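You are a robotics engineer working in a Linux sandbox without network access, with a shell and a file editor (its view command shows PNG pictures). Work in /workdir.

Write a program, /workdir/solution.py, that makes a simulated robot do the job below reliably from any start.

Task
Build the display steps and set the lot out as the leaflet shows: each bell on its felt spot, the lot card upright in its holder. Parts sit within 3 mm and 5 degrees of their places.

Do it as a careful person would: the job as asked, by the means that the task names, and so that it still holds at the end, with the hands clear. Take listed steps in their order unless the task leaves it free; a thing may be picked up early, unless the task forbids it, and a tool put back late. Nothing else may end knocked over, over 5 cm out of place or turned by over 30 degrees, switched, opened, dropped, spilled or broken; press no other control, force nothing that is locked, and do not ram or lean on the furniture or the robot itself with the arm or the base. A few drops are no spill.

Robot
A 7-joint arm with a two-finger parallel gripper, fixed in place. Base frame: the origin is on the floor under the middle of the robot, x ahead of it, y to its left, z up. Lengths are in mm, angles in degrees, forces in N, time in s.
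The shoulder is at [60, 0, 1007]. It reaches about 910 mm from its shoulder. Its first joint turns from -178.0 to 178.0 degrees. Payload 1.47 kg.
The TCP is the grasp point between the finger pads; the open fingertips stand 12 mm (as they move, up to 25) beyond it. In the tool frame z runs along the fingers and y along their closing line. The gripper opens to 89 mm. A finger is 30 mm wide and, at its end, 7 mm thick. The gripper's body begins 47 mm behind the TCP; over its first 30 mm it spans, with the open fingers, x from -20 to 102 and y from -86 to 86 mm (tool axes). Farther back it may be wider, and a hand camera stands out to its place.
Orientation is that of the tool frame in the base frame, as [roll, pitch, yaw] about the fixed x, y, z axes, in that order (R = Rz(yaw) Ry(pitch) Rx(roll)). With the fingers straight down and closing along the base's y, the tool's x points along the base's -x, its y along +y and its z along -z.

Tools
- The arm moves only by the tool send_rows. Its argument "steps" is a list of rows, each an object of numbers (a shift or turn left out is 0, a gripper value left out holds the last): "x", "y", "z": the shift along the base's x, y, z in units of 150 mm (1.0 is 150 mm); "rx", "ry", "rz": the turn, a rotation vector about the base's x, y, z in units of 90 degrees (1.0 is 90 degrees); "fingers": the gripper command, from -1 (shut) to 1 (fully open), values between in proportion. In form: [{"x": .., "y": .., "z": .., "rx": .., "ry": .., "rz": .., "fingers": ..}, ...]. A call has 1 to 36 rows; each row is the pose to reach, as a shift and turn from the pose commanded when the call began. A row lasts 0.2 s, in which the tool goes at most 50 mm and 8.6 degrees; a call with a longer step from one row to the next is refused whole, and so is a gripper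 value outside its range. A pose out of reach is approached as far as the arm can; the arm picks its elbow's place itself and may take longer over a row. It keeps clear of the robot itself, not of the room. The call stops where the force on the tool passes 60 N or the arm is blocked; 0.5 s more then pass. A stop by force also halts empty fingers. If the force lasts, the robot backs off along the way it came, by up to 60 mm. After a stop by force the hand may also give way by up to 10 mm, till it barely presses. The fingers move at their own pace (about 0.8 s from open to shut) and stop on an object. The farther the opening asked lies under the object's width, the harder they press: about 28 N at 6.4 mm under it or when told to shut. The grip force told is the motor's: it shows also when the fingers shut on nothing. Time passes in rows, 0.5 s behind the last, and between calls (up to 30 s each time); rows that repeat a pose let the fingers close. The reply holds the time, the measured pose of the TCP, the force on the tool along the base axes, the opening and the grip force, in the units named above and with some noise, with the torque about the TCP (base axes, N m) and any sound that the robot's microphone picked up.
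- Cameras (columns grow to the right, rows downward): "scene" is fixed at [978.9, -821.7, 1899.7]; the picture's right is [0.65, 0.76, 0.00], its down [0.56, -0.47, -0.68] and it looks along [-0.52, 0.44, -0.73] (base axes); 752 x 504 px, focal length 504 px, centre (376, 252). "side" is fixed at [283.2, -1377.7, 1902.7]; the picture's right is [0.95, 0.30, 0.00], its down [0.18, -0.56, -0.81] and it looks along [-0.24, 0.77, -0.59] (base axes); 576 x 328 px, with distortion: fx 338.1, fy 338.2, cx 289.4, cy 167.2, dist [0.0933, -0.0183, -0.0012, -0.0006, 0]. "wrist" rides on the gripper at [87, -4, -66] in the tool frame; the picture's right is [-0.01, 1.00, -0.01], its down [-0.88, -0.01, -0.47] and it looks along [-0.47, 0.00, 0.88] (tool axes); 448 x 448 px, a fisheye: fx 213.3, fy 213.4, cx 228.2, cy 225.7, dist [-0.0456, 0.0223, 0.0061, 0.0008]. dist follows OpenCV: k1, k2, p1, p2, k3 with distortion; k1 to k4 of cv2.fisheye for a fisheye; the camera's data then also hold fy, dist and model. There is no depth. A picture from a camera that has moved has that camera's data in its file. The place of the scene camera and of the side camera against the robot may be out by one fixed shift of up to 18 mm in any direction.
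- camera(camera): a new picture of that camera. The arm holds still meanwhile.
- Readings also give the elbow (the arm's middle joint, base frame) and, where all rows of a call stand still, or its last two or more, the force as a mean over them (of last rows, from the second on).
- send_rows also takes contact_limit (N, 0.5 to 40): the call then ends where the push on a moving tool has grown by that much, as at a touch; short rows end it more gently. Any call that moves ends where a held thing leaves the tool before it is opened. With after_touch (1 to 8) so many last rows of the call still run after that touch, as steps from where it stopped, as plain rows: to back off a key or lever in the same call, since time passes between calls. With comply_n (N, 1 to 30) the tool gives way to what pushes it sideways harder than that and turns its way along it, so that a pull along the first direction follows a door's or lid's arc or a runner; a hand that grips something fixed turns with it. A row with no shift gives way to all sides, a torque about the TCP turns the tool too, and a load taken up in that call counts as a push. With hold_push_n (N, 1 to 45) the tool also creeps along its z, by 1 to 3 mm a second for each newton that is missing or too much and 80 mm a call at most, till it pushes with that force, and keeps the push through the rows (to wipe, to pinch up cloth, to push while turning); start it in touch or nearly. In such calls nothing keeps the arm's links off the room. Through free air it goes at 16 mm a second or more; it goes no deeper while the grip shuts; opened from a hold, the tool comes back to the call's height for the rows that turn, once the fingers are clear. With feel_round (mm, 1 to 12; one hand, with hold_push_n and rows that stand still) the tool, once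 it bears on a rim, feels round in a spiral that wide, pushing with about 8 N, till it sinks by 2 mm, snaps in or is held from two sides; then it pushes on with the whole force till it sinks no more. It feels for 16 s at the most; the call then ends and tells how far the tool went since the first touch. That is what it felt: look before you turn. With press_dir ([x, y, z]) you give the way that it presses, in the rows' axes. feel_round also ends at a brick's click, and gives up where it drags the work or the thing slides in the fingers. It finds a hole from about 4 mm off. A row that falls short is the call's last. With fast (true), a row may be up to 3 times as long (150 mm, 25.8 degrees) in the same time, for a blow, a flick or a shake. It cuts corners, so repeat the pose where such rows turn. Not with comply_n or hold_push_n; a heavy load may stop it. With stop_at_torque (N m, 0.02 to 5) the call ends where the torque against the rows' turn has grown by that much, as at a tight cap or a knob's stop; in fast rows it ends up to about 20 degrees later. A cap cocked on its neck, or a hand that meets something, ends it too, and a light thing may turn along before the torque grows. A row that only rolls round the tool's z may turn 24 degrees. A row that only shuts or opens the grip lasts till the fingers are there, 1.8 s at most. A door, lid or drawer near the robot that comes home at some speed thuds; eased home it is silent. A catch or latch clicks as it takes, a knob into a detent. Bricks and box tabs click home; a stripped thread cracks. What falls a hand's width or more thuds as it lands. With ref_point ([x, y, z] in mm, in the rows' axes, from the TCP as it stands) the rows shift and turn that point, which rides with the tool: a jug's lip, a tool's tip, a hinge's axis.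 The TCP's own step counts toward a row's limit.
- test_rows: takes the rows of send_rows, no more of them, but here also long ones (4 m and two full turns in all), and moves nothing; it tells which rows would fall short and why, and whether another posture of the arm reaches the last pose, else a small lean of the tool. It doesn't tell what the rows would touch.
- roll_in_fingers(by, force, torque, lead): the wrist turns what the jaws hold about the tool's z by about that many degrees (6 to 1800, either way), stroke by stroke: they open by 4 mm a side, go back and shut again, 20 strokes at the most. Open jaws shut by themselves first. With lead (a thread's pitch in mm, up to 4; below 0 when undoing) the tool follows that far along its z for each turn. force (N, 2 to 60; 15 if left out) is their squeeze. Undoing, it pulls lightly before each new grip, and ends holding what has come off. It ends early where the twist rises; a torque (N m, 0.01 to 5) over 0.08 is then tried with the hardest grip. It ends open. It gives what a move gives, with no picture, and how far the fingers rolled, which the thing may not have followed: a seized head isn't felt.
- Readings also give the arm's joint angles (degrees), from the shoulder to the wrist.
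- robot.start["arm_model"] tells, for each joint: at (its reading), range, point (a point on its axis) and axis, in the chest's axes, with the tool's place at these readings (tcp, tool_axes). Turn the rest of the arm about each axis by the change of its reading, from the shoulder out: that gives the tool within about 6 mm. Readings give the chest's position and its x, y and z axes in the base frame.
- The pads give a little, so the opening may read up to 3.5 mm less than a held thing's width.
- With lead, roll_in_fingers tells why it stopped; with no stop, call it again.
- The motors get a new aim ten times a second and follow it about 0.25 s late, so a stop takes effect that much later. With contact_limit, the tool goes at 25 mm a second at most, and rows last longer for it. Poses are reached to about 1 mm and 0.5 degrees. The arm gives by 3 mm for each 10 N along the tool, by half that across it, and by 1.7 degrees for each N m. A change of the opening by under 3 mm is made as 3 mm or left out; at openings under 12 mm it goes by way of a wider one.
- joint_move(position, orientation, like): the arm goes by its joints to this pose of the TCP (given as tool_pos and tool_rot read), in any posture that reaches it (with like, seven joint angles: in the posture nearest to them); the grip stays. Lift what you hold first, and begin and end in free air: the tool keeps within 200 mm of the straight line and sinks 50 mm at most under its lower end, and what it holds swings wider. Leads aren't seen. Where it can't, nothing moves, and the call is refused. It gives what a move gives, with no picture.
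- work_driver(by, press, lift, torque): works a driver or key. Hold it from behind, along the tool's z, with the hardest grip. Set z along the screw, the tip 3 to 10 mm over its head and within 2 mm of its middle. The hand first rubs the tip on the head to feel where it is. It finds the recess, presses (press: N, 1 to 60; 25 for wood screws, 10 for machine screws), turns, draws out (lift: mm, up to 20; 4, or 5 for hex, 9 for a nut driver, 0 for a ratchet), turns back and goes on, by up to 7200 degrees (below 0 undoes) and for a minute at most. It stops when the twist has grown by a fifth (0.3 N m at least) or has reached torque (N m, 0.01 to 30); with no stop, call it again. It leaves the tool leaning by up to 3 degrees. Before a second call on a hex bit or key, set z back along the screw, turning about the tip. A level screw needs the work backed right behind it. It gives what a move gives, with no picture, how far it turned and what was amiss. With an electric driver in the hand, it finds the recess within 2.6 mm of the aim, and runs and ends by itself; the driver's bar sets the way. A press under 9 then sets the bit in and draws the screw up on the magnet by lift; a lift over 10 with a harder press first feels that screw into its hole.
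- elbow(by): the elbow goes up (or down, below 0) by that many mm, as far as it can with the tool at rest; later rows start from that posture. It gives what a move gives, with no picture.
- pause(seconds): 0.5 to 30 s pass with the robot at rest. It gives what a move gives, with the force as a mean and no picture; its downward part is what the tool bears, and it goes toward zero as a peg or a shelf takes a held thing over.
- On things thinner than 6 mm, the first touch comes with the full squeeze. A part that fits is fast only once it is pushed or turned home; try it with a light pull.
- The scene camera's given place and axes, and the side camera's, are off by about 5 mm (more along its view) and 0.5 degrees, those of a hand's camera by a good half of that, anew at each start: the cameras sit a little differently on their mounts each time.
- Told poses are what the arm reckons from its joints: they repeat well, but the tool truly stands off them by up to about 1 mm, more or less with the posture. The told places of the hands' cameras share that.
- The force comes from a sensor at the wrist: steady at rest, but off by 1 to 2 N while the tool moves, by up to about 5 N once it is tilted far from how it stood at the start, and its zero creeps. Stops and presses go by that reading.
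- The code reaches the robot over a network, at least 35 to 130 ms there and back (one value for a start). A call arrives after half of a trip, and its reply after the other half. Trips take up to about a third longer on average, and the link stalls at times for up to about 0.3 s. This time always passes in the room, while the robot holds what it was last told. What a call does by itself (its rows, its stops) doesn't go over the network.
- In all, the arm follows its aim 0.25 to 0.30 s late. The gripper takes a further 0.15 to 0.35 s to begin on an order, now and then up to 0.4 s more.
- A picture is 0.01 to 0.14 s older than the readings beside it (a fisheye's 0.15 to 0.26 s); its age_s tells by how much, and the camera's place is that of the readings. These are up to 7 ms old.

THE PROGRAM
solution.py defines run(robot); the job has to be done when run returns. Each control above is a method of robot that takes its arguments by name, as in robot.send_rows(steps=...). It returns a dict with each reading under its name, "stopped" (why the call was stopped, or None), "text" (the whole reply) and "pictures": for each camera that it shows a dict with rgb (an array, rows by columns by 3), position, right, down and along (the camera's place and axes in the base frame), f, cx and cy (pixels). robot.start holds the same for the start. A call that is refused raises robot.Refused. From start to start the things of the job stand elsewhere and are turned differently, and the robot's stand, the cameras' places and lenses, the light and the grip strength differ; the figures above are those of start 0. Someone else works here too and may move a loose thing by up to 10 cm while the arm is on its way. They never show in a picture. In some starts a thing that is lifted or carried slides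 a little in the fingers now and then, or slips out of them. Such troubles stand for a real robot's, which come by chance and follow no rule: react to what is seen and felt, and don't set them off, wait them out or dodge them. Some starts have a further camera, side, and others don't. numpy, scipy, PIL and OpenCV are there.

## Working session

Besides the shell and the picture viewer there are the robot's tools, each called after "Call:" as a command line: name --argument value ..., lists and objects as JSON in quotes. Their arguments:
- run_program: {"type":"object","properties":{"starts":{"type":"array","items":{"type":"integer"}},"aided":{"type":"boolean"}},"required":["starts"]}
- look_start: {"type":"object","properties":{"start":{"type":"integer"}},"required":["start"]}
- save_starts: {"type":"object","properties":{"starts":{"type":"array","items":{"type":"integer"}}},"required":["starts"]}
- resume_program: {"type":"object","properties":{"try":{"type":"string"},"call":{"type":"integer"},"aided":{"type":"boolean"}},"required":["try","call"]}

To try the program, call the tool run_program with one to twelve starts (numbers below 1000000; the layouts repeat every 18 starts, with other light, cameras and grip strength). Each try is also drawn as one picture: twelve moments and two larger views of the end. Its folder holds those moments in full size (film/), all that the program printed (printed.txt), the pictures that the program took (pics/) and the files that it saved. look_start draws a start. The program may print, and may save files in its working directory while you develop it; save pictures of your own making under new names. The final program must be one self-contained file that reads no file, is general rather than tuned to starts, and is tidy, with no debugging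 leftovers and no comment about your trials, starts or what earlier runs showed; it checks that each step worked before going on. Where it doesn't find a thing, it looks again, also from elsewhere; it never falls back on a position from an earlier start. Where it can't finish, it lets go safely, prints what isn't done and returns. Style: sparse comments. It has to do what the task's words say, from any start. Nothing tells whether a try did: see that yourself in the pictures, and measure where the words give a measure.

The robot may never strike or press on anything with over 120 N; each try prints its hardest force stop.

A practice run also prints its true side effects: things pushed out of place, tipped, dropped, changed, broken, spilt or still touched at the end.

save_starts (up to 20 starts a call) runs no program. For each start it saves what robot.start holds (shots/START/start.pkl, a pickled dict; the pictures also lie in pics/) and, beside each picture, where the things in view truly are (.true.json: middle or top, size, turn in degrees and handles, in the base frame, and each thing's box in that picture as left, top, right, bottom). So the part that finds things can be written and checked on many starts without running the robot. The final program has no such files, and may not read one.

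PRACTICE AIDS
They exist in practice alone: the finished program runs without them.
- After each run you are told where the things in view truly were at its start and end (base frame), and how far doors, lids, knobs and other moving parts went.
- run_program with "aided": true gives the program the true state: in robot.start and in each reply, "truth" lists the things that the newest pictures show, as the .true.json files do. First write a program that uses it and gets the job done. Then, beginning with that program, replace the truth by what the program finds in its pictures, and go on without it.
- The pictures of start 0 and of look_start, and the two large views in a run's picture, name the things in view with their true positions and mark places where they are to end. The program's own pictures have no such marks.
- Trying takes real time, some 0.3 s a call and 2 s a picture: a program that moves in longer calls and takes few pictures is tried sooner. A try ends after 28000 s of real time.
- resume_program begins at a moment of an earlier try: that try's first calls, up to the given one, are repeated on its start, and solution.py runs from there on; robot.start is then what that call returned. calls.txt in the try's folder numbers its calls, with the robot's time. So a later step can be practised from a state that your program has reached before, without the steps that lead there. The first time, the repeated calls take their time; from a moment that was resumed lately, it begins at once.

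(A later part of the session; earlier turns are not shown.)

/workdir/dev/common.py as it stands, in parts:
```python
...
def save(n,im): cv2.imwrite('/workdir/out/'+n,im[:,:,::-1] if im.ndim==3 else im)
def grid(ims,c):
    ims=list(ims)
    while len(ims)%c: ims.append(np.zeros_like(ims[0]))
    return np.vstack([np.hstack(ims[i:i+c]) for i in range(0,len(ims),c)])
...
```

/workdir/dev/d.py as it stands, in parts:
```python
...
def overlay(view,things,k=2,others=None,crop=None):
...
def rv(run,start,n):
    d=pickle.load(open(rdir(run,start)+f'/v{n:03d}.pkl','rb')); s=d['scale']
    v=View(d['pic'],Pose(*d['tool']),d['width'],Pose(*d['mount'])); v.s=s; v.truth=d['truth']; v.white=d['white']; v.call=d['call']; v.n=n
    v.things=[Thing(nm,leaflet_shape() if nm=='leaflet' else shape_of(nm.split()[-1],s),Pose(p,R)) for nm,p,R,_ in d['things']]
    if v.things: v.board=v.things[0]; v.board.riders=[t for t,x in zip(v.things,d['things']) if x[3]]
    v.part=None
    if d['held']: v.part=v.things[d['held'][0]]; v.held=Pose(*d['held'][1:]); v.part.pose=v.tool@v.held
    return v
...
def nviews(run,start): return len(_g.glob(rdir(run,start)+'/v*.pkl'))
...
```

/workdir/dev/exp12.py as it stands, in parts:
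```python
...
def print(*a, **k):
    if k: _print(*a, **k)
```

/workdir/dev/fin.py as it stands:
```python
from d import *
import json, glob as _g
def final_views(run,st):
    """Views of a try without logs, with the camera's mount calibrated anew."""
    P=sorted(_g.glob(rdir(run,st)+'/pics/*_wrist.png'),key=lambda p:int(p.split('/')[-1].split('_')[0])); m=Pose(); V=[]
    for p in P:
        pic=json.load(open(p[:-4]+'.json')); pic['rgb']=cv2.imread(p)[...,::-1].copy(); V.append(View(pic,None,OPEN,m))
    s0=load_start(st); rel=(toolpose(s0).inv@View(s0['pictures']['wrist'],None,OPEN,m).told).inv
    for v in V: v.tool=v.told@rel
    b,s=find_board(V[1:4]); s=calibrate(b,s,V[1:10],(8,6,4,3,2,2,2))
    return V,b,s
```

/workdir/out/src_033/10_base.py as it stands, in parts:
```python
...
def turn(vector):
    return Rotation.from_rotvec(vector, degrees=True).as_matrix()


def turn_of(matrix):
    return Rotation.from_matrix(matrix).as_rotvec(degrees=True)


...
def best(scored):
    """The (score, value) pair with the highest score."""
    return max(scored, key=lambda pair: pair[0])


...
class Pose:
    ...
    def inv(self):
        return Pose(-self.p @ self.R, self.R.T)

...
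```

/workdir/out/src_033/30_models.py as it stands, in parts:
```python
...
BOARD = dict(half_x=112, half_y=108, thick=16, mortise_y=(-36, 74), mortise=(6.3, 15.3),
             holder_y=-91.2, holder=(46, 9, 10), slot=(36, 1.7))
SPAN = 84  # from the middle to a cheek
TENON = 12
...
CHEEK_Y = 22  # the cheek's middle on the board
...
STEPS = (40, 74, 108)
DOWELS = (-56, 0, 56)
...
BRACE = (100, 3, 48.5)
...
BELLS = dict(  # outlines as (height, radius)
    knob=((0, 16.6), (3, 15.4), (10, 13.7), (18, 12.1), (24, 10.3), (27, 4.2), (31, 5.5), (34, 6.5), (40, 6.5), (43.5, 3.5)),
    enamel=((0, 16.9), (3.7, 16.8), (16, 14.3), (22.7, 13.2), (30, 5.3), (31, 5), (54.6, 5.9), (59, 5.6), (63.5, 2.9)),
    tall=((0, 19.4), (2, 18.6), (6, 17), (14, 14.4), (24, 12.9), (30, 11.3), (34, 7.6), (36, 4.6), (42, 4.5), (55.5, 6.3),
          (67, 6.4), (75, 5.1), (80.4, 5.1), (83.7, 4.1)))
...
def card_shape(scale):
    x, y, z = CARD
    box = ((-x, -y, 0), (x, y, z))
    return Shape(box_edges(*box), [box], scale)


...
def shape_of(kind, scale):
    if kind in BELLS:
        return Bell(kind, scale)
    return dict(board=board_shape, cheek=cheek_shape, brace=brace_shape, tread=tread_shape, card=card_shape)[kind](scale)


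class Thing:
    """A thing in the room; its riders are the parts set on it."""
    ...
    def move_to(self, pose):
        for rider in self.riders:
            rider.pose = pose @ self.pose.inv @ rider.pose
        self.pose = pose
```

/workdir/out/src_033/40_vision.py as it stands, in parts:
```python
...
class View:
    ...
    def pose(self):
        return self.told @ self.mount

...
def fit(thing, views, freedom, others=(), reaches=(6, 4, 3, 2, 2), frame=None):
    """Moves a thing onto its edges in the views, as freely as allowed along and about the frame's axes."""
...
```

```bash
cd /workdir && for f in $(grep -l "final_views" dev/t*.py); do echo "#### $f"; cat $f; done; ls shots | sort -n | tr '\n' ' '
```

```text
#### dev/t43.py
from fin import *
V,b,s=final_views(22,59); print(b.pose.p,s,b.support)
sh=Bell('knob',s); base=b.pose.p[2]-9.6*s
c=sorted(bell_candidates(sh,Map(V[96:99],(690,-110),150,1.5),base,[],False),key=lambda t:-t.support)
for t in c[:4]: print(t.pose.p,t.support)

for i in (95,99,100,104,108,109,113,114): print(i,V[i].tool.p-Z*base,V[i].tool.tilt)
for v in V[113:115]: v.width=29
t=Thing('nickel knob',sh,Pose(np.r_[V[114].tool.p[:2],base])); print(fit(t,V[113:115],UPRIGHT),t.pose.p,[round(support(t,[v]),2) for v in V[96:99]+V[101:104]+V[105:108]])
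p=t.pose; rng=np.random.default_rng(0); ims=[]
for i in (99,100,104,108,109,113,114):
    v=V[i]; v.width=29; t.pose=p; s0=support(t,[v]); s1=fit(t,[v],(30,30,.1,0,0,20),(),(3,2,2)); d=t.pose.p-p.p; ims.append(overlay(v,[t],4,crop=(300,400)))
    e=[]
    for k in range(12):
        t.pose=p+heading(k*30)*45; e.append(max(fit(t,[v],(30,30,.1,0,0,20),(),r) for r in ((3,2,2),(8,6,4,3,2,2))))
    print(i,'%.2f %.2f'%(s0,s1),d.round(1),'empty',np.sort(e).round(2))
save('b.png',grid(ims+ims[:1],4))
#### dev/t44.py
from fin import *
V,b,s=final_views(22,59)
L=find_leaflet(V[1:4],b.pose.p,b.pose.p[2]-16*s); fit(L,V[1:4]+V[10:11],LEVEL,(),(4,3,2)); pl=Thing('plan',leaflet_shape(True),L.pose); fit(pl,V[10:11],(2,2,2,0,0,0),(),(3,2,2)); plan,white,mis=read_plan(V[10],pl)
sh=Bell('knob',s); base=b.pose.p[2]-9.6*s
for i in (96,101,105,110):
    W=V[i:i+3]
    c=[(bell_likeness(t,W,[],white).get('nickel knob',-9),t) for t in bell_candidates(sh,Map(W,(690,-110),260,1.5),base,[],True)]
    c.sort(key=lambda x:-x[0]); print(i)
    for sc,t in c[:6]: print('   %.2f %.2f'%(sc,t.support),t.pose.p.round(),int(t.pose.tilt))
#### dev/t45.py
import d
from fin import *
import glob
src=open('/tmp/core.py').read(); a=src.index('def measure_edges'); b_=src.index('FLAT = (')
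exec(src[a:b_].replace('0.04 ** 2','FLOOR[0] ** 2'),d.__dict__); d.FLOOR=F=[0.04]
def noise(v):
    g=v.smooth[124:324,124:324]; c=(g[1:]-g[:-1])/(g[1:]+25); c=cv2.blur(c,(3,1)); gr=c.mean(-1)
    return np.percentile(np.sqrt(gr**2+2*((c-gr[...,None])**2).sum(-1)),30)
def test(tag,W,true,things,s,base,white,centre):
    sh=Bell('knob',s); F[0]=0.04
    C=list(bell_candidates(sh,Map(W,centre,260,1.5),base,things,True)); out=[]
    C=[c for c in C if all(np.linalg.norm(t.points.mean(0)-c.points.mean(0))>20 for t in things) and bell_likeness(c,W,things,white).get('nickel knob',-9)>0]
    for f in (0.04,0.025,0.015):
        F[0]=f; R=[-1,-1,-1]
        for c in C:
            c.support=fit(c,W,FLAT if c.fallen else UPRIGHT,things,(3,2,2)); sc=bell_likeness(c,W,things,white).get('nickel knob',-9)
            k=0 if np.linalg.norm(c.pose.p-true)<5 else 1 if np.linalg.norm(c.pose.p-true)<50 else 2
            R[k]=max(R[k],sc)
        out.append('%.2f near %.2f far %.2f'%tuple(R))
    print(tag,'noise %.4f'%np.mean([noise(v) for v in W]),' | '.join(out),flush=True)
import sys
if sys.argv[1]=='0':
    V,b,s=final_views(22,59)
    L=find_leaflet(V[1:4],b.pose.p,b.pose.p[2]-16*s); fit(L,V[1:4]+V[10:11],LEVEL,(),(4,3,2)); pl=Thing('plan',leaflet_shape(True),L.pose); fit(pl,V[10:11],(2,2,2,0,0,0),(),(3,2,2)); plan,white,mis=read_plan(V[10],pl)
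    base=b.pose.p[2]-9.6*s
    for i in (96,101,105,110): test(i,V[i:i+3],np.array([691.4,-133,base]),[b],s,base,white,(690,-110))
for dd in sorted(glob.glob('/workdir/runs/0'+('18' if sys.argv[1]=='1' else '21')+'_*')):
    run,st=int(dd.split('/')[-1][:3]),int(dd.split('start')[1]); W=[rv(run,st,n) for n in (10,11,12)]; v=rv(run,st,13)
    t=[t for t in v.things if t.name=='nickel knob']
    if t: test(st,W,t[0].pose.p,[x for x in v.things if x is not t[0]],v.s,t[0].pose.p[2],v.white,t[0].pose.p)
0 1 2 3 4 5 6 7 8 9 10 11 12 13 14 15 16 17 59 63 
```

Call:
save_starts --starts '[96,97,98,99,100,101,102,103,104,105]'

```text
shots/96: start.pkl, pics/000_scene.true.json, pics/000_wrist.true.json, pics/000_side.true.json
shots/97: start.pkl, pics/000_scene.true.json, pics/000_wrist.true.json, pics/000_side.true.json
shots/98: start.pkl, pics/000_scene.true.json, pics/000_wrist.true.json, pics/000_side.true.json
shots/99: start.pkl, pics/000_scene.true.json, pics/000_wrist.true.json, pics/000_side.true.json
shots/100: start.pkl, pics/000_scene.true.json, pics/000_wrist.true.json, pics/000_side.true.json
shots/101: start.pkl, pics/000_scene.true.json, pics/000_wrist.true.json, pics/000_side.true.json
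shots/102: start.pkl, pics/000_scene.true.json, pics/000_wrist.true.json, pics/000_side.true.json
shots/103: start.pkl, pics/000_scene.true.json, pics/000_wrist.true.json, pics/000_side.true.json
shots/104: start.pkl, pics/000_scene.true.json, pics/000_wrist.true.json, pics/000_side.true.json
shots/105: start.pkl, pics/000_scene.true.json, pics/000_wrist.true.json, pics/000_side.true.json
```

```bash
cd /workdir && cat > dev/m34.py <<'E'
"""Offsets of the true end places from the seats (board pose and scale fitted, since the truth is rounded)."""
from d import *
from scipy.optimize import least_squares
E={
96:(11,"373 304 745;292 309 792;446 338 792;356 390 814;379 272 778;369 323 810;360 375 842;330 263 803;379 273 803;427 281 803;322 314 844;369 323 844;417 333 844;312 367 885;360 375 885;408 384 885"),
97:(30,"477 208 761;399 187 807;534 264 807;433 283 829;492 180 794;467 225 825;442 271 856;450 158 818;492 182 818;534 205 818;426 203 858;467 226 858;509 250 858;400 246 899;442 271 899;483 294 899"),
98:(36,"516 159 751;435 128 801;570 226 801;460 235 824;535 132 786;504 177 820;471 223 854;493 102 813;535 132 813;577 163 813;461 147 856;503 177 856;545 208 856;429 192 900;471 223 900;513 252 900"),
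99:(46,"528 131 748;460 89 794;568 201 794;465 191 816;552 109 780;514 145 812;477 181 843;518 74 805;551 110 805;584 145 805;480 111 845;514 146 845;547 180 845;442 146 887;476 180 887;509 215 887"),
100:(-169,"547 83 758;632 77 807;470 46 807;564 -8 830;542 116 793;551 62 826;561 8 859;592 124 819;542 115 819;492 106 819;601 71 861;551 61 861;503 52 861;611 17 905;561 8 905;511 -2 905"),
101:(-23,"435 352 755;366 405 806;521 340 806;472 438 829;421 321 791;444 373 825;465 425 858;375 341 817;422 322 817;470 302 817;396 393 860;443 373 860;492 353 860;417 444 905;465 425 905;513 405 905"),
102:(-125,"436 164 761;499 218 810;407 85 810;510 112 832;410 182 795;454 152 828;497 121 861;438 224 821;409 183 821;381 142 821;482 194 863;454 151 863;425 111 863;526 162 905;497 121 905;468 80 905"),
103:(-147,"531 231 758;612 257 807;473 169 807;582 154 830;513 259 793;544 213 826;572 166 860;557 287 819;514 258 819;471 232 819;586 241 861;542 213 861;500 186 861;614 194 905;572 167 905;529 140 905"),
104:(140,"483 297 743;532 229 792;406 332 792;425 226 815;503 322 777;469 280 811;435 238 844;543 290 803;504 322 803;465 355 803;508 248 846;469 280 846;430 312 846;474 205 889;434 238 889;395 271 889"),
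105:(77,"531 158 758;493 86 806;530 241 806;445 180 828;564 151 791;511 163 824;460 177 856;552 103 817;563 151 817;575 200 817;499 116 858;511 164 858;522 211 858;447 128 900;459 176 900;471 224 900")}
rows=[(y+CHEEK_Y,z-TENON) for y,z in zip(DOWELS,STEPS)]
M=[(0,0,-3),(-84,22,47.5),(84,22,47.5),(0,94,rows[2][1]-BRACE[2]+24.6)]+[(0,y,z+4.3) for y,z in rows]
M+=[(k*52,y,z+9.4+h) for (y,z),h in zip(rows,(22,31.5,42)) for k in(-1,0,1)]; M=np.array(M)
for s,(yaw,t) in E.items():
    P=np.array([r.split() for r in t.split(';')],float)
    f=lambda x:(P-P[0]-x[2:]-x[1]*M@turn(Z*x[0]).T)
    r=least_squares(lambda x:f(x).ravel(),[yaw,1,0,0,0],bounds=([yaw-.5,.8,-.5,-.5,-.5],[yaw+.5,1.2,.5,.5,.5])); e=np.linalg.norm(f(r.x),axis=1)
    print(s,'scale %.3f'%r.x[1],'frame max %.1f'%e[1:7].max(),'bells max %.1f'%e[7:].max())
E
cd dev && python3 m34.py
```

```text
96 scale 0.948 frame max 2.2 bells max 1.8
97 scale 0.933 frame max 2.5 bells max 2.1
98 scale 1.008 frame max 2.4 bells max 2.4
99 scale 0.936 frame max 1.5 bells max 1.7
100 scale 0.992 frame max 2.6 bells max 2.4
101 scale 1.013 frame max 2.9 bells max 2.3
102 scale 0.976 frame max 2.7 bells max 2.2
103 scale 0.993 frame max 2.6 bells max 2.7
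104 scale 0.988 frame max 2.5 bells max 1.3
105 scale 0.962 frame max 2.3 bells max 1.6
```

```bash
cd /workdir/dev && cat >> m34.py <<'E'
print()
A=[]
for s,(yaw,t) in E.items():
    P=np.array([r.split() for r in t.split(';')],float)
    T=json.load(open(f'/workdir/shots/{s}/pics/000_scene.true.json')); T=T if isinstance(T,list) else T.get('things',T)
    B=[x for x in T if x['name']=='display board']
    f=lambda x:((P-P[0]-x[2:])@turn(Z*x[0])-x[1]*M)
    r=least_squares(lambda x:f(x)[:,:2].ravel(),[yaw,1,0,0,0],bounds=([yaw-.5,.8,-.5,-.5,-.5],[yaw+.5,1.2,.5,.5,.5])); e=f(r.x); A.append(e)
    h=np.linalg.norm(e[:,:2],axis=1)
    print(s,'scale %.3f'%r.x[1],B and (B[0]['size'],B[0]['centre']),'xy frame %.1f bells %.1f'%(h[1:7].max(),h[7:].max()))
A=np.array(A); N='board cheekL cheekR brace t0 t1 t2 k k k e e e T T T'.split()
for n,m,sd in zip(N,A.mean(0),A.std(0)): print(n,m.round(1),sd.round(1))
E
sed -i '2a import json' m34.py; python3 m34.py | tail -28
```

```text
105 scale 0.962 frame max 2.3 bells max 1.6

96 scale 0.935 ([210.0, 203.0, 24.0], [373.0, 304.0, 745.0]) xy frame 0.9 bells 1.1
97 scale 0.920 ([207.0, 200.0, 24.0], [477.0, 209.0, 761.0]) xy frame 1.2 bells 1.1
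98 scale 0.993 ([223.0, 215.0, 26.0], [516.0, 159.0, 751.0]) xy frame 1.2 bells 0.8
99 scale 0.926 ([207.0, 200.0, 24.0], [528.0, 132.0, 748.0]) xy frame 0.9 bells 0.9
100 scale 0.976 ([219.0, 211.0, 25.0], [547.0, 83.0, 758.0]) xy frame 0.9 bells 1.6
101 scale 0.998 ([223.0, 215.0, 26.0], [435.0, 352.0, 755.0]) xy frame 1.3 bells 0.8
102 scale 0.960 ([215.0, 208.0, 25.0], [435.0, 165.0, 761.0]) xy frame 1.0 bells 1.2
103 scale 0.976 ([220.0, 212.0, 26.0], [532.0, 232.0, 758.0]) xy frame 1.4 bells 1.2
104 scale 0.974 ([218.0, 211.0, 25.0], [483.0, 297.0, 743.0]) xy frame 0.9 bells 1.0
105 scale 0.952 ([213.0, 205.0, 25.0], [531.0, 158.0, 758.0]) xy frame 1.4 bells 1.0
board [-0.  -0.1  2.9] [0.3 0.4 0.1]
cheekL [-0.  -0.3  2.8] [0.5 0.2 0.4]
cheekR [ 0.1 -0.1  2.8] [0.4 0.4 0.4]
brace [-0.3  0.1  1.6] [0.8 0.4 0.2]
t0 [-0.1 -0.2  3. ] [0.5 0.6 0.5]
t1 [-0.1 -0.1  3.2] [0.5 0.5 0.3]
t2 [ 0.4 -0.1  3.1] [0.5 0.4 0.5]
k [-0.3  0.1  2.6] [0.5 0.4 0.4]
k [-0.1  0.4  2.6] [0.3 0.5 0.4]
k [0.1 0.2 2.6] [0.4 0.5 0.4]
e [0.1 0.  2.5] [0.6 0.6 0.4]
e [0.2 0.1 2.5] [0.5 0.5 0.4]
e [-0.1  0.3  2.5] [0.6 0.2 0.4]
T [-0.   0.   2.6] [0.5 0.5 0.4]
T [ 0.2 -0.   2.6] [0.4 0.3 0.4]
T [ 0.2 -0.2  2.6] [0.4 0.4 0.4]
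```

```bash
cd /workdir/dev && cat > c34.py <<'E'
from fin import *
import sys
from multiprocessing import Pool
def one(st):
    V,b,s=final_views(34,st); W=V[-3:]
    rows=[(y+CHEEK_Y,z-TENON) for y,z in zip(DOWELS,STEPS)]
    parts=[("cheek",(x,CHEEK_Y,-TENON)) for x in(-SPAN,SPAN)]+[("tread",(0,y,z)) for y,z in rows]
    parts+=[(kind,(k*52,y,z+9.4)) for (y,z),kind in zip(rows,BELLS) for k in(-1,0,1)]
    b.riders=[Thing(n,shape_of(n,s),b.pose@Pose(np.array(p)*s)) for n,p in parts]; things=[b]+b.riders
    p0=b.pose; sb=fit(b,W,(30,30,.1,0,0,20),things,(4,3,2,2)); p1=b.pose; b.pose=p0; b.move_to(p1)
    seat=b.pose@Pose(np.array((0,BOARD['holder_y'],0))*s); c=Thing('card',card_shape(s),seat); pivot=seat+Z*5; tried=[]
    for lean in(-6,-3,0,3,6):
        c.pose=pivot@Pose(R=turn(X*lean))@pivot.inv@seat
        tried.append((fit(c,W,(5,.5,2,8,3,1),things+[c],(3,2,2),pivot),c.pose))
    sc,c.pose=best(tried); e=seat.inv@c.pose
    return '%d board %.2f card %.2f mid-offset %s turn %s'%(st,sb,sc,(e(Z*25*s)-Z*25*s).round(1),turn_of(e.R).round(1)),np.hstack([overlay(v,[c],4,things+[c],crop=(250,300)) for v in W])
R=Pool(4).map(one,range(96,106))
for t,_ in R: print(t)
save('b.png',grid([im for _,im in R],2))
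E
python3 c34.py
```

```text
96 board 0.65 card 0.65 mid-offset [0.9 1.2 3.3] turn [-3.8 -6.7 -0.2]
97 board 0.69 card 0.80 mid-offset [-0.4 -0.6  0.8] turn [ 3.  -0.2  0.2]
98 board 0.63 card 0.71 mid-offset [ 3.2 -0.7  1.9] turn [ 1.9 -6.7 -0.1]
99 board 0.70 card 0.85 mid-offset [-0.6 -0.9  0.5] turn [3.2 0.  0.1]
100 board 0.68 card 0.74 mid-offset [ 0.   0.8 -3.8] turn [-3.7  0.2 -0.1]
101 board 0.74 card 0.74 mid-offset [-0.7  0.9 -1.1] turn [-3.6 -0.7  0.7]
102 board 0.74 card 0.88 mid-offset [2.2 0.3 1.8] turn [-1.1  7.3  0.3]
103 board 0.72 card 0.82 mid-offset [-0.3  0.4 -2.8] turn [-2.1  0.2  0.6]
104 board 0.74 card 0.76 mid-offset [ 0.1 -0.5 -6. ] turn [ 2.1 -0.9  0.6]
105 board 0.72 card 0.87 mid-offset [ 0.  -0.4  0.2] turn [ 0.8 -0.9  0.3]
```

View /workdir/out/b.png

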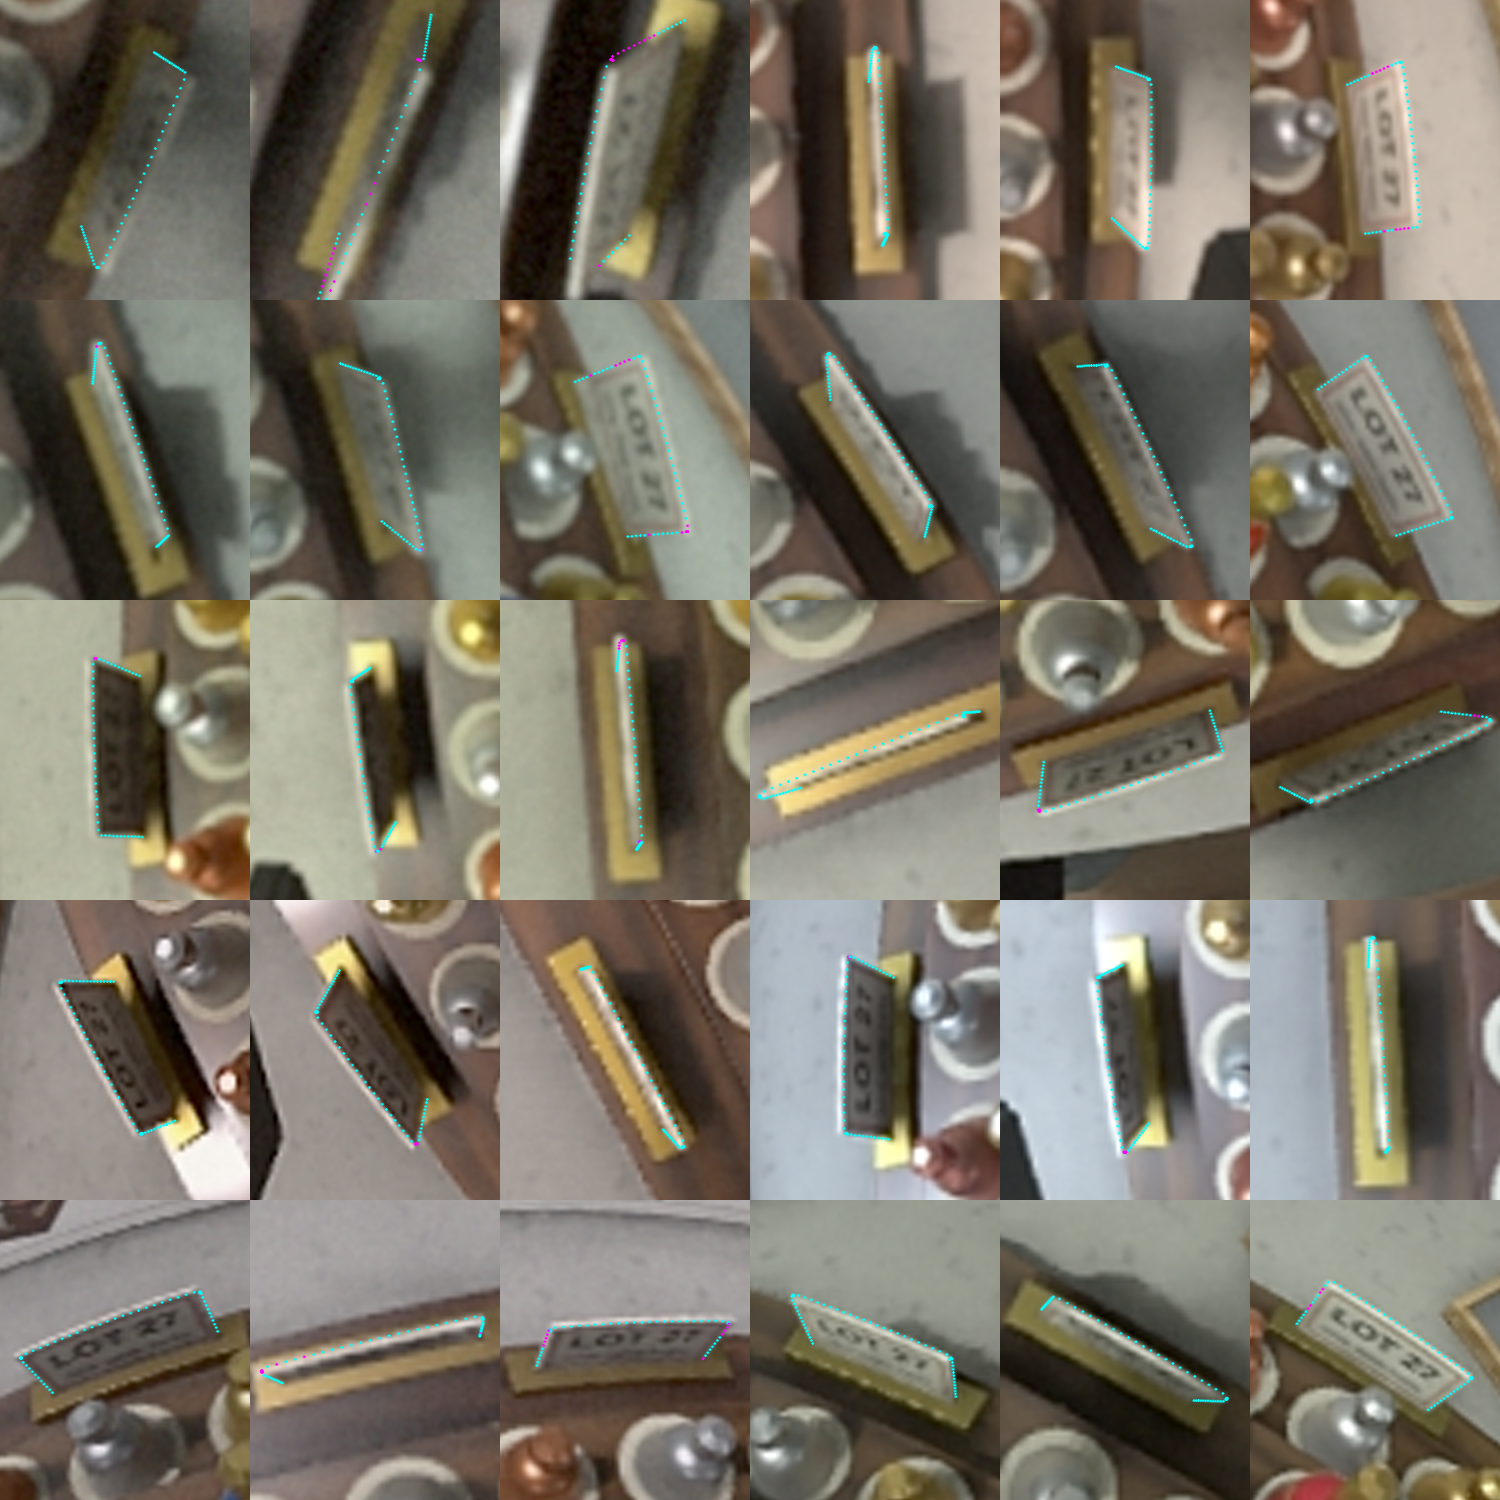

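View /workdir/runs/034_start102/film.png

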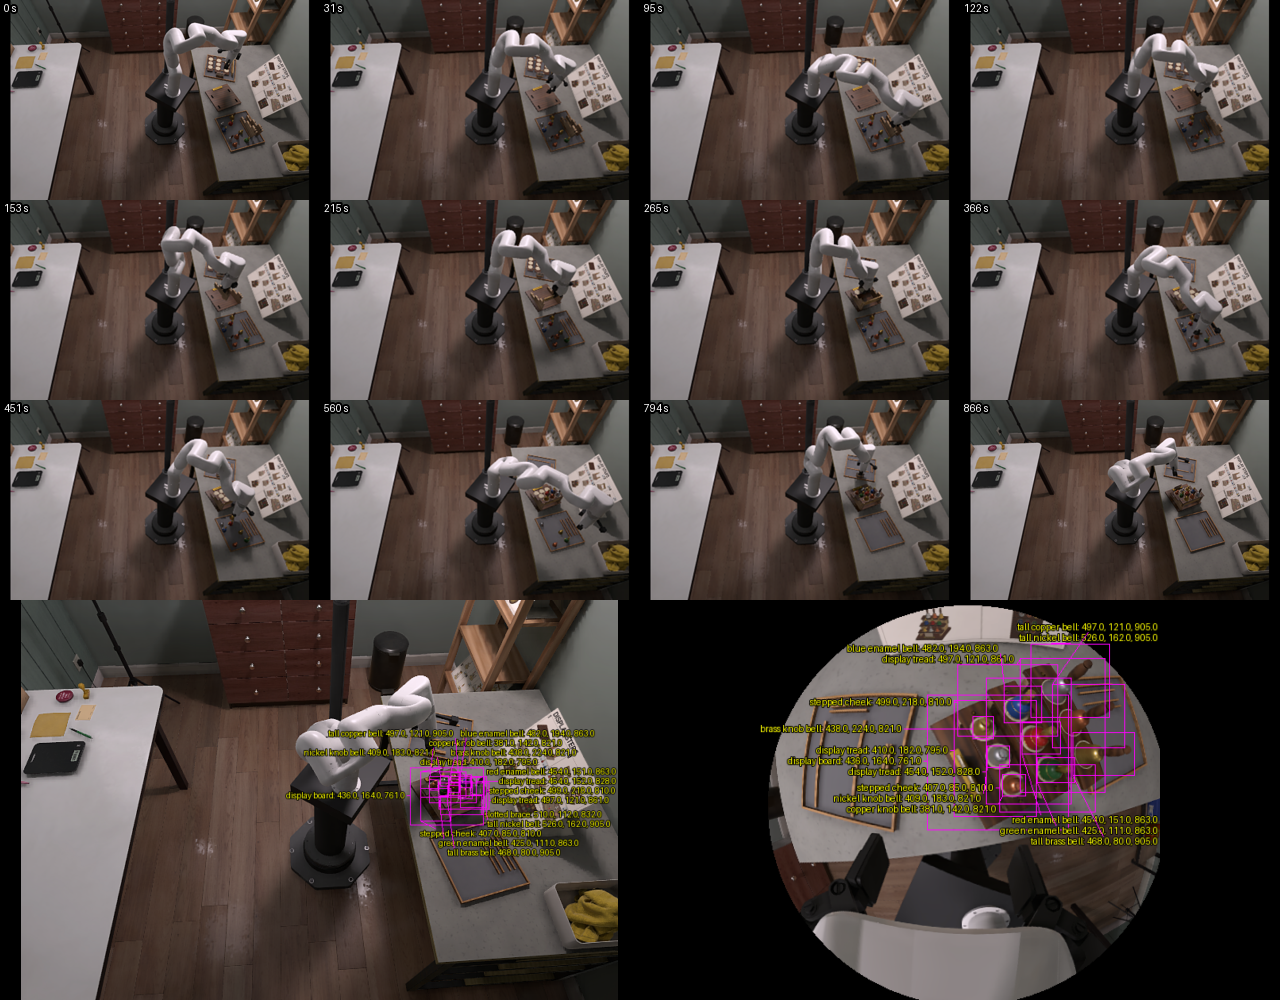

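```bash
cd /workdir/dev && cat debug.py rp.py; cat > c33.py <<'E'
from d import *
import sys
from multiprocessing import Pool
def cardfit(W,b,s,things):
    seat=b.pose@Pose(np.array((0,BOARD['holder_y'],0))*s); c=Thing('card',card_shape(s),seat); pivot=seat+Z*5; tried=[]
    for lean in(-3,0,3):
      for cock in (0,7.5,-7.5):
        c.pose=pivot@Pose(Z*abs(cock)*.6,turn(X*lean)@turn(Y*cock))@pivot.inv@seat
        tried.append((fit(c,W,(5,.5,1,8,1,1),things+[c],(3,2,2),pivot),c.pose,cock))
    sc,c.pose,_=best(tried); e=seat.inv@c.pose
    return c,'card %.2f mid-offset %s turn %s | level %.2f +7 %.2f -7 %.2f'%(sc,(e(Z*25*s)-Z*25*s).round(1),turn_of(e.R).round(1),*[max(t[0] for t in tried if t[2]==k) for k in (0,7.5,-7.5)])
def one(a):
    run,st=a; n=nviews(run,st); W=[rv(run,st,i) for i in range(n-3,n)]; v=W[-1]; b=v.board; s=v.s
    if not any(t.name=='card' for t in b.riders): return '%d no card'%st
    things=[t for t in v.things if t.name!='card']
    p0=b.pose; sb=fit(b,W,(30,30,.1,0,0,20),things,(4,3,2,2)); p1=b.pose; b.pose=p0; b.move_to(p1)
    return '%d %d '%a+cardfit(W,b,s,things)[1]
if __name__=='__main__':
    L=[(r,int(d.split('start')[1])) for r in map(int,sys.argv[1:]) for d in sorted(_g.glob(f'/workdir/runs/{r:03d}_start*'))] if 0 else [(r,int(d.split('start')[1])) for r in map(int,sys.argv[1:]) for d in sorted(__import__('glob').glob(f'/workdir/runs/{r:03d}_start*'))]
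    for t in Pool(4).map(one,L): print(t)
E
ls /workdir/runs | cut -c1-3 | uniq -c | tr '\n' ' '; nproc; python3 c33.py 25 28 33
```

```text
# ---- dev only
import pickle, sys, time, traceback
np.set_printoptions(precision=2, suppress=True, linewidth=200)
_LOG = []; _STATE = {}
def log(*a):
    t = _STATE['arm'].reply.get('time_s', 0) if 'arm' in _STATE else 0
    with open('log.txt', 'a') as f:
        print('%6.1f c%d' % (t, _STATE.get('calls', 0)), *[('%.2f' % x if isinstance(x, float) else x) for x in a], file=f)
_look = Scene.look
def look(self):
    v = _look(self); n = _STATE['n'] = _STATE.get('n', -1) + 1; v.n = n; job = _STATE.get('job')
    pickle.dump(dict(pic=_STATE['pic'], tool=(v.tool.p, v.tool.R), width=v.width, mount=(self.mount.p, self.mount.R), scale=getattr(self, 'scale', 1),
        things=[(t.name, t.pose.p, t.pose.R, t in self.board.riders) for t in self.things], truth=_STATE.get('truth'), white=getattr(self, 'white', None), plan=self.plan, trays=self.trays,
        held=job and job.part and (self.things.index(job.part), job.held.p, job.held.R), call=_STATE.get('calls')), open('v%03d.pkl' % n, 'wb'))
    return v
Scene.look = look
_confirm = Scene.confirm
def confirm(self, thing, views, *a, **k):
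    b = thing.pose; r = _confirm(self, thing, views, *a, **k)
    log('  confirm v%d' % views[-1].n, thing.name, r, thing.support, thing.pose.p - b.p, wrap(thing.pose.yaw - b.yaw)); return r
Scene.confirm = confirm
_spot = Scene.spot
def spot(self, kind, area, *a, **k):
    n = len(self.things); r = _spot(self, kind, area, *a, **k)
    log('spot v%d' % area.views[-1].n, kind, *['%s %.2f %s %d' % (t.name, t.support, t.pose.p.round(), t.pose.tilt) + '*' * bool(t.askew) for t in self.things[n:]]); return r
Scene.spot = spot
_sight = Job.sight
def sight(self, *a, **k):
    p = self.part
    try: return _sight(self, *a, **k)
    finally:
        f = self.grasp.frame(self.arm.pose); c = f.inv @ self.arm.pose @ self.held @ self.taken.inv @ self.arm.pose.inv @ f
        log('  held v%d' % _STATE['n'], p.name, p.support, c.p.round(1), turn_of(c.R).round(1), 'w', self.arm.width, 'lag', self.arm.lag[:2], 'SLID' * bool(c.p[2] < -2.2 or abs(turn_of(c.R)[1]) > 1.8))
Job.sight = sight
_take = Job.take
def take(self, part, grasp):
    r = _take(self, part, grasp)
    log('pick', part.name, 'w', self.arm.width - grasp.width, 'lean %.0f side %.0f' % (180 - grasp.pose.tilt, azimuth(grasp.pose.R[:, 0])), (self.arm.pose.inv @ part.pose @ grasp.pose).p.round(1))
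    return r
Job.take = take
_move = Arm.move
def move(self, *goals, **k):
    r = _move(self, *goals, **k); job = _STATE['job']
    if 'contact_limit' in k and (job.part or not r): log('touch', job.part and job.part.name, (self.pose.p - goals[-1].p).round(1), 'free' * r)
    return r
Arm.move = move
_back = Job.put_back
def back(self):
    log('TEXT put back', self.part.name, 'parking' * bool(self.parking)); _back(self)
Job.put_back = back
_sits = Job.sits_well
def sits(self, step, views, close):
    r = _sits(self, step, views, close); e = (self.scene.board.pose @ step.seat).inv @ step.part.pose
    log('sits%d' % len(views), step.name, r, step.part.support, e.p.round(1), e.tilt); return r
Job.sits_well = sits
_print = print
def print(*a, **k):
    _print(*a, **k)
    if not k: log('PRINT', *a)
_init = Job.__init__
def init(self, robot):
    _init(self, robot); _STATE['job'] = self; _STATE['arm'] = self.arm
Job.__init__ = init
class _Spy:
    def __init__(self, robot): self._r = robot
    def __getattr__(self, n):
        f = getattr(self._r, n)
        if n in ('start', 'Refused'): return f
        def g(**k):
            _STATE['calls'] = _STATE.get('calls', 0) + 1
            r = f(**k)
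            if n == 'camera': _STATE['pic'] = r['pictures'].get('wrist'); _STATE['truth'] = r.get('truth')
            with open('replies.txt', 'a') as o: print(_STATE['calls'], n, {a: b for a, b in k.items() if a not in ('steps', 'like', 'position', 'orientation')}, ' | '.join(l for l in r['text'].splitlines() if not l.startswith(('chest', 'elbow'))), file=o)
            if r['stopped'] and 'contact_limit' not in k: log('STOPPED', r['stopped'])
            for l in r['text'].splitlines():
                if 'sound' in l or 'heard' in l or 'out of reach' in l: log('TEXT', l[:150])
            return r
        return g
_run = run
def run(robot):
    t0 = time.process_time(); _STATE.clear()
    try: _run(_Spy(robot))
    except Exception: log(traceback.format_exc()); print(traceback.format_exc()[-400:])
    log('cpu', time.process_time() - t0)
import sys,re
run,st,a,b=map(int,sys.argv[1:])
for l in open(f'/workdir/runs/{run:03d}_start{st}/replies.txt'):
    w=l.split()
    if not a<=int(w[0])<=b or w[1]=='camera': continue
    g=lambda k:(re.search(k+r': ([^|]*)',l) or [0,''])[1].strip()
    print(w[0],w[1],g('tool_pos'),g('tool_rot'),g('contact_force'),g('grip_width'),'STOP' if 'stop' in l.lower() else '')
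      1 002       1 003       1 004       1 005       1 006      12 007       1 008       8 009       1 010       1 011       1 012      12 013       1 014       1 015       1 016       1 017      12 018       8 019       8 020      10 021      10 022       2 023      10 025       1 026       1 027      10 028       1 029       1 030       5 031       4 032      10 033      10 034 2
58 no card
25 59 card 0.66 mid-offset [ 0.3  0.1 -0.7] turn [-1.4 -0.1  0. ] | level 0.66 +7 0.50 -7 0.52
25 60 card 0.64 mid-offset [-0.1  0.5 -2. ] turn [-2.1  0.5  0. ] | level 0.64 +7 0.44 -7 0.42
25 63 card 0.82 mid-offset [-1.  -0.6  0. ] turn [ 1.9 -0.5 -0.1] | level 0.82 +7 0.64 -7 0.67
25 66 card 0.82 mid-offset [-0.2  0.7 -2.1] turn [-2.6  0.3  0. ] | level 0.82 +7 0.55 -7 0.54
25 67 card 0.77 mid-offset [ 1.   0.1 -3. ] turn [-0.5  0.1 -0.2] | level 0.77 +7 0.63 -7 0.54
25 68 card 0.78 mid-offset [ 1.5 -0.7  0.3] turn [ 1.8  0.1 -0.5] | level 0.78 +7 0.62 -7 0.55
25 69 card 0.74 mid-offset [ 0.2 -0.7 -0.1] turn [ 2.5 -0.7  0. ] | level 0.74 +7 0.60 -7 0.59
25 70 card 0.84 mid-offset [ 0.9  0.3 -2.4] turn [-2.2 -0.1 -0.3] | level 0.84 +7 0.51 -7 0.57
25 71 card 0.82 mid-offset [ 0.9  0.9 -0.7] turn [-4.  -0.1 -0.3] | level 0.82 +7 0.58 -7 0.59
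28 72 card 0.79 mid-offset [-0.1  0.4 -2.5] turn [-2.2 -0.1 -0.4] | level 0.79 +7 0.63 -7 0.58
28 73 card 0.60 mid-offset [ 0.5  0.7 -0.3] turn [-2.5  0.5 -0.4] | level 0.60 +7 0.59 -7 0.60
28 74 card 0.86 mid-offset [-0.8 -0.3 -0.9] turn [ 0.2 -0.7  0.3] | level 0.86 +7 0.57 -7 0.63
28 75 card 0.77 mid-offset [-0.   0.7 -2.3] turn [-2.9 -0.   0.2] | level 0.77 +7 0.57 -7 0.56
76 no card
77 no card
78 no card
28 79 card 0.75 mid-offset [0.  1.2 0.2] turn [-3.1 -0.  -0.4] | level 0.75 +7 0.65 -7 0.57
28 80 card 0.84 mid-offset [-0.5 -0.1  0.3] turn [0.7 0.  0.3] | level 0.84 +7 0.59 -7 0.64
28 81 card 0.84 mid-offset [-0.3  0.2  0.4] turn [ 0.6 -0.1 -0.3] | level 0.84 +7 0.70 -7 0.69
33 82 card 0.77 mid-offset [-0.2  0.8 -2.1] turn [-2.2  0.1 -0.9] | level 0.77 +7 0.55 -7 0.51
33 83 card 0.64 mid-offset [-0.4  1.3 -0.2] turn [-3.4  0.2 -0.4] | level 0.64 +7 0.48 -7 0.53
33 84 card 0.90 mid-offset [-0.1 -0.6 -2.9] turn [ 1.3  0.3 -0. ] | level 0.90 +7 0.60 -7 0.64
33 85 card 0.74 mid-offset [ 0.   0.2 -2. ] turn [-0.8  0.5 -1. ] | level 0.74 +7 0.60 -7 0.52
33 86 card 0.75 mid-offset [ 0.3  0.7 -0.9] turn [-2.5 -0.2 -0. ] | level 0.75 +7 0.55 -7 0.51
33 87 card 0.81 mid-offset [-0.9 -0.1  0.2] turn [ 1.  -0.4  0.2] | level 0.81 +7 0.61 -7 0.66
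33 88 card 0.86 mid-offset [-0.6  0.4 -2.5] turn [-2.1 -0.1  0.3] | level 0.86 +7 0.56 -7 0.58
33 89 card 0.68 mid-offset [-3.3  1.4  0.1] turn [-4.3  1.   0.6] | level 0.68 +7 0.55 -7 0.49
33 94 card 0.85 mid-offset [ 0.1 -0.1  1.1] turn [ 0.2 -0.3 -0.1] | level 0.85 +7 0.63 -7 0.71
33 95 card 0.71 mid-offset [ 0.1 -0.8 -2.9] turn [ 3.1 -0.4  0.2] | level 0.71 +7 0.53 -7 0.58
```

```bash
cd /workdir/dev && cat > c35.py <<'E'
from fin import *
from c33 import cardfit
import os
from multiprocessing import Pool
def setup(st,run=34):
    V,b,s=final_views(run,st); W=V[-3:]
    rows=[(y+CHEEK_Y,z-TENON) for y,z in zip(DOWELS,STEPS)]
    parts=[("cheek",(x,CHEEK_Y,-TENON)) for x in(-SPAN,SPAN)]+[("tread",(0,y,z)) for y,z in rows]
    parts+=[(kind,(k*52,y,z+9.4)) for (y,z),kind in zip(rows,BELLS) for k in(-1,0,1)]
    b.riders=[Thing(n,shape_of(n,s),b.pose@Pose(np.array(p)*s)) for n,p in parts]; things=[b]+b.riders
    p0=b.pose; sb=fit(b,W,(30,30,.1,0,0,20),things,(4,3,2,2)); p1=b.pose; b.pose=p0; b.move_to(p1)
    return V[-16:],b,s,things
def one(st):
    V,b,s,things=setup(st); pickle.dump((V,b,s,things),open(f'/tmp/f{st}.pkl','wb'))
    seat=b.pose@Pose(np.array((0,BOARD['holder_y'],0))*s)
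    return '%d '%st+cardfit(V[-3:],b,s,things)[1]+'\n   '+' '.join('%d:%s'%(i-16,seat.inv(v.tool.p).round().astype(int)) for i,v in enumerate(V) if np.linalg.norm(seat.inv(v.tool.p)[:2])<60)
if __name__=='__main__':
    for t in Pool(2).map(one,range(96,106)): print(t)
E
python3 c35.py; for s in 97 98 102; do echo == $s; tail -62 ../runs/034_start$s/calls.txt | awk '{printf "%s:%s:%s ",$1,$2,substr($4,1,4)}'; echo; done
```

```text
96 card 0.73 mid-offset [0.4 0.6 6.3] turn [-0.6 -7.8  0. ] | level 0.54 +7 0.42 -7 0.73
   -9:[ -1   0 262] -8:[-1  1 81] -7:[ -4   1 117] -2:[ -3  -2 122]
97 card 0.79 mid-offset [-0.4 -0.6  0.6] turn [ 3.1 -0.   0.2] | level 0.79 +7 0.60 -7 0.63
   -6:[  0   1 257] -5:[ 0  1 79] -4:[ -1  -1 111]
98 card 0.72 mid-offset [ 3.  -0.7  4.3] turn [ 1.3 -7.4 -0.2] | level 0.58 +7 0.48 -7 0.72
   -6:[  1   2 274] -5:[ 0  1 83] -4:[  0  -1 119]
99 card 0.85 mid-offset [-0.6 -0.9  0.4] turn [3.3 0.  0.1] | level 0.85 +7 0.68 -7 0.69
   -6:[  0   0 257] -5:[ 0  0 80] -4:[ -1   0 111]
100 card 0.72 mid-offset [ 0.   0.9 -2.6] turn [-4.   0.2 -0.1] | level 0.72 +7 0.57 -7 0.55
   -6:[ -2  -1 269] -5:[-1  0 83] -4:[  5   0 115]
101 card 0.73 mid-offset [-0.6  0.9 -0.3] turn [-3.5 -0.1  0.8] | level 0.73 +7 0.54 -7 0.63
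   -6:[  0  -1 274] -5:[-1  0 83] -4:[  0  -1 114] -3:[ 40 -40 209]
102 card 0.87 mid-offset [2.3 0.4 2.7] turn [-1.7  7.9  0.2] | level 0.73 +7 0.87 -7 0.49
   -6:[ -1   0 267] -5:[-2  0 82] -4:[  6   0 118]
103 card 0.81 mid-offset [-0.2  0.4 -2.2] turn [-2.5  0.2  0.5] | level 0.81 +7 0.66 -7 0.57
   -6:[ -2  -1 271] -5:[-2  0 83] -4:[  0   1 114]
104 card 0.69 mid-offset [-0.3  0.8 -0.9] turn [-2.7  0.2  0.1] | level 0.69 +7 0.54 -7 0.51
   -6:[  0   1 270] -5:[ 0  0 83] -4:[  0   1 113]
105 card 0.87 mid-offset [-0.  -0.3  0.1] turn [ 1.1 -0.5  0.3] | level 0.87 +7 0.56 -7 0.72
   -6:[  1   0 264] -5:[ 1  0 82] -4:[  0   0 112]
== 97
663:884.5:paus 664:884.7:came 665:885.6:send 666:887.6:send 667:889.0:send 668:890.5:send 669:891.6:paus 670:892.7:paus 671:892.8:came 672:893.9:send 673:895.6:send 674:897.0:send 675:899.3:join 676:900.4:paus 677:900.5:came 678:902.6:send 679:905.5:send 680:906.7:send 681:907.8:paus 682:907.9:came 683:909.5:send 684:910.3:send 685:914.2:send 686:915.3:send 687:916.6:send 688:917.4:send 689:918.8:send 690:919.9:send 691:921.2:send 692:922.0:send 693:923.4:send 694:924.4:send 695:927.3:send 696:928.1:send 697:931.4:send 698:932.3:send 699:935.7:send 700:936.9:send 701:938.4:send 702:939.5:paus 703:940.7:send 704:942.6:send 705:943.7:paus 706:943.8:came 707:946.0:send 708:947.6:send 709:949.2:join 710:950.3:send 711:951.4:paus 712:951.5:came 713:952.6:send 714:953.9:join 715:954.8:send 716:955.9:paus 717:956.0:came 718:956.8:send 719:958.2:join 720:959.2:send 721:960.3:paus 722:960.4:came 723:963.8:paus 724:965.6:send 
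== 98
662:1006.0:send 663:1008.1:send 664:1009.5:send 665:1011.0:send 666:1012.1:paus 667:1013.3:paus 668:1013.4:came 669:1014.6:send 670:1016.3:send 671:1018.0:send 672:1020.3:join 673:1021.4:paus 674:1021.5:came 675:1023.6:send 676:1026.7:send 677:1027.9:send 678:1029.0:paus 679:1029.1:came 680:1030.7:send 681:1031.5:send 682:1035.4:send 683:1036.5:send 684:1038.0:send 685:1038.9:send 686:1040.5:send 687:1041.3:send 688:1042.9:send 689:1043.7:send 690:1045.3:send 691:1046.2:send 692:1047.6:send 693:1048.7:send 694:1051.4:send 695:1052.3:send 696:1053.5:send 697:1054.3:send 698:1056.6:send 699:1057.8:send 700:1059.5:send 701:1060.6:paus 702:1061.9:send 703:1063.7:send 704:1064.8:paus 705:1065.0:came 706:1067.4:send 707:1069.0:send 708:1070.7:join 709:1071.8:send 710:1072.9:paus 711:1073.0:came 712:1074.1:send 713:1076.2:join 714:1077.9:send 715:1079.0:paus 716:1079.1:came 717:1080.0:send 718:1081.4:join 719:1082.4:send 720:1083.5:paus 721:1083.7:came 722:1087.1:paus 723:1089.1:send 
== 102
589:787.9:send 590:789.0:paus 591:789.0:came 592:790.5:send 593:791.5:paus 594:791.5:came 595:792.4:send 596:794.4:send 597:795.8:send 598:797.0:send 599:798.1:paus 600:798.9:send 601:800.0:paus 602:800.0:came 603:801.0:send 604:802.6:send 605:804.2:send 606:806.2:join 607:807.2:paus 608:807.3:came 609:808.6:send 610:811.6:send 611:812.8:send 612:814.0:paus 613:814.1:came 614:815.8:send 615:816.6:send 616:820.8:send 617:821.8:send 618:823.1:send 619:823.9:send 620:825.1:send 621:826.1:send 622:828.7:send 623:829.5:send 624:833.1:send 625:834.0:send 626:836.5:send 627:837.6:send 628:839.1:send 629:840.2:paus 630:841.4:send 631:843.2:send 632:844.2:paus 633:844.3:came 634:846.4:send 635:848.0:send 636:850.0:send 637:851.1:send 638:852.2:paus 639:852.2:came 640:853.3:send 641:855.5:join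 642:857.1:send 643:858.1:paus 644:858.2:came 645:859.0:send 646:861.0:join 647:862.0:send 648:863.1:paus 649:863.2:came 650:866.4:paus 
```

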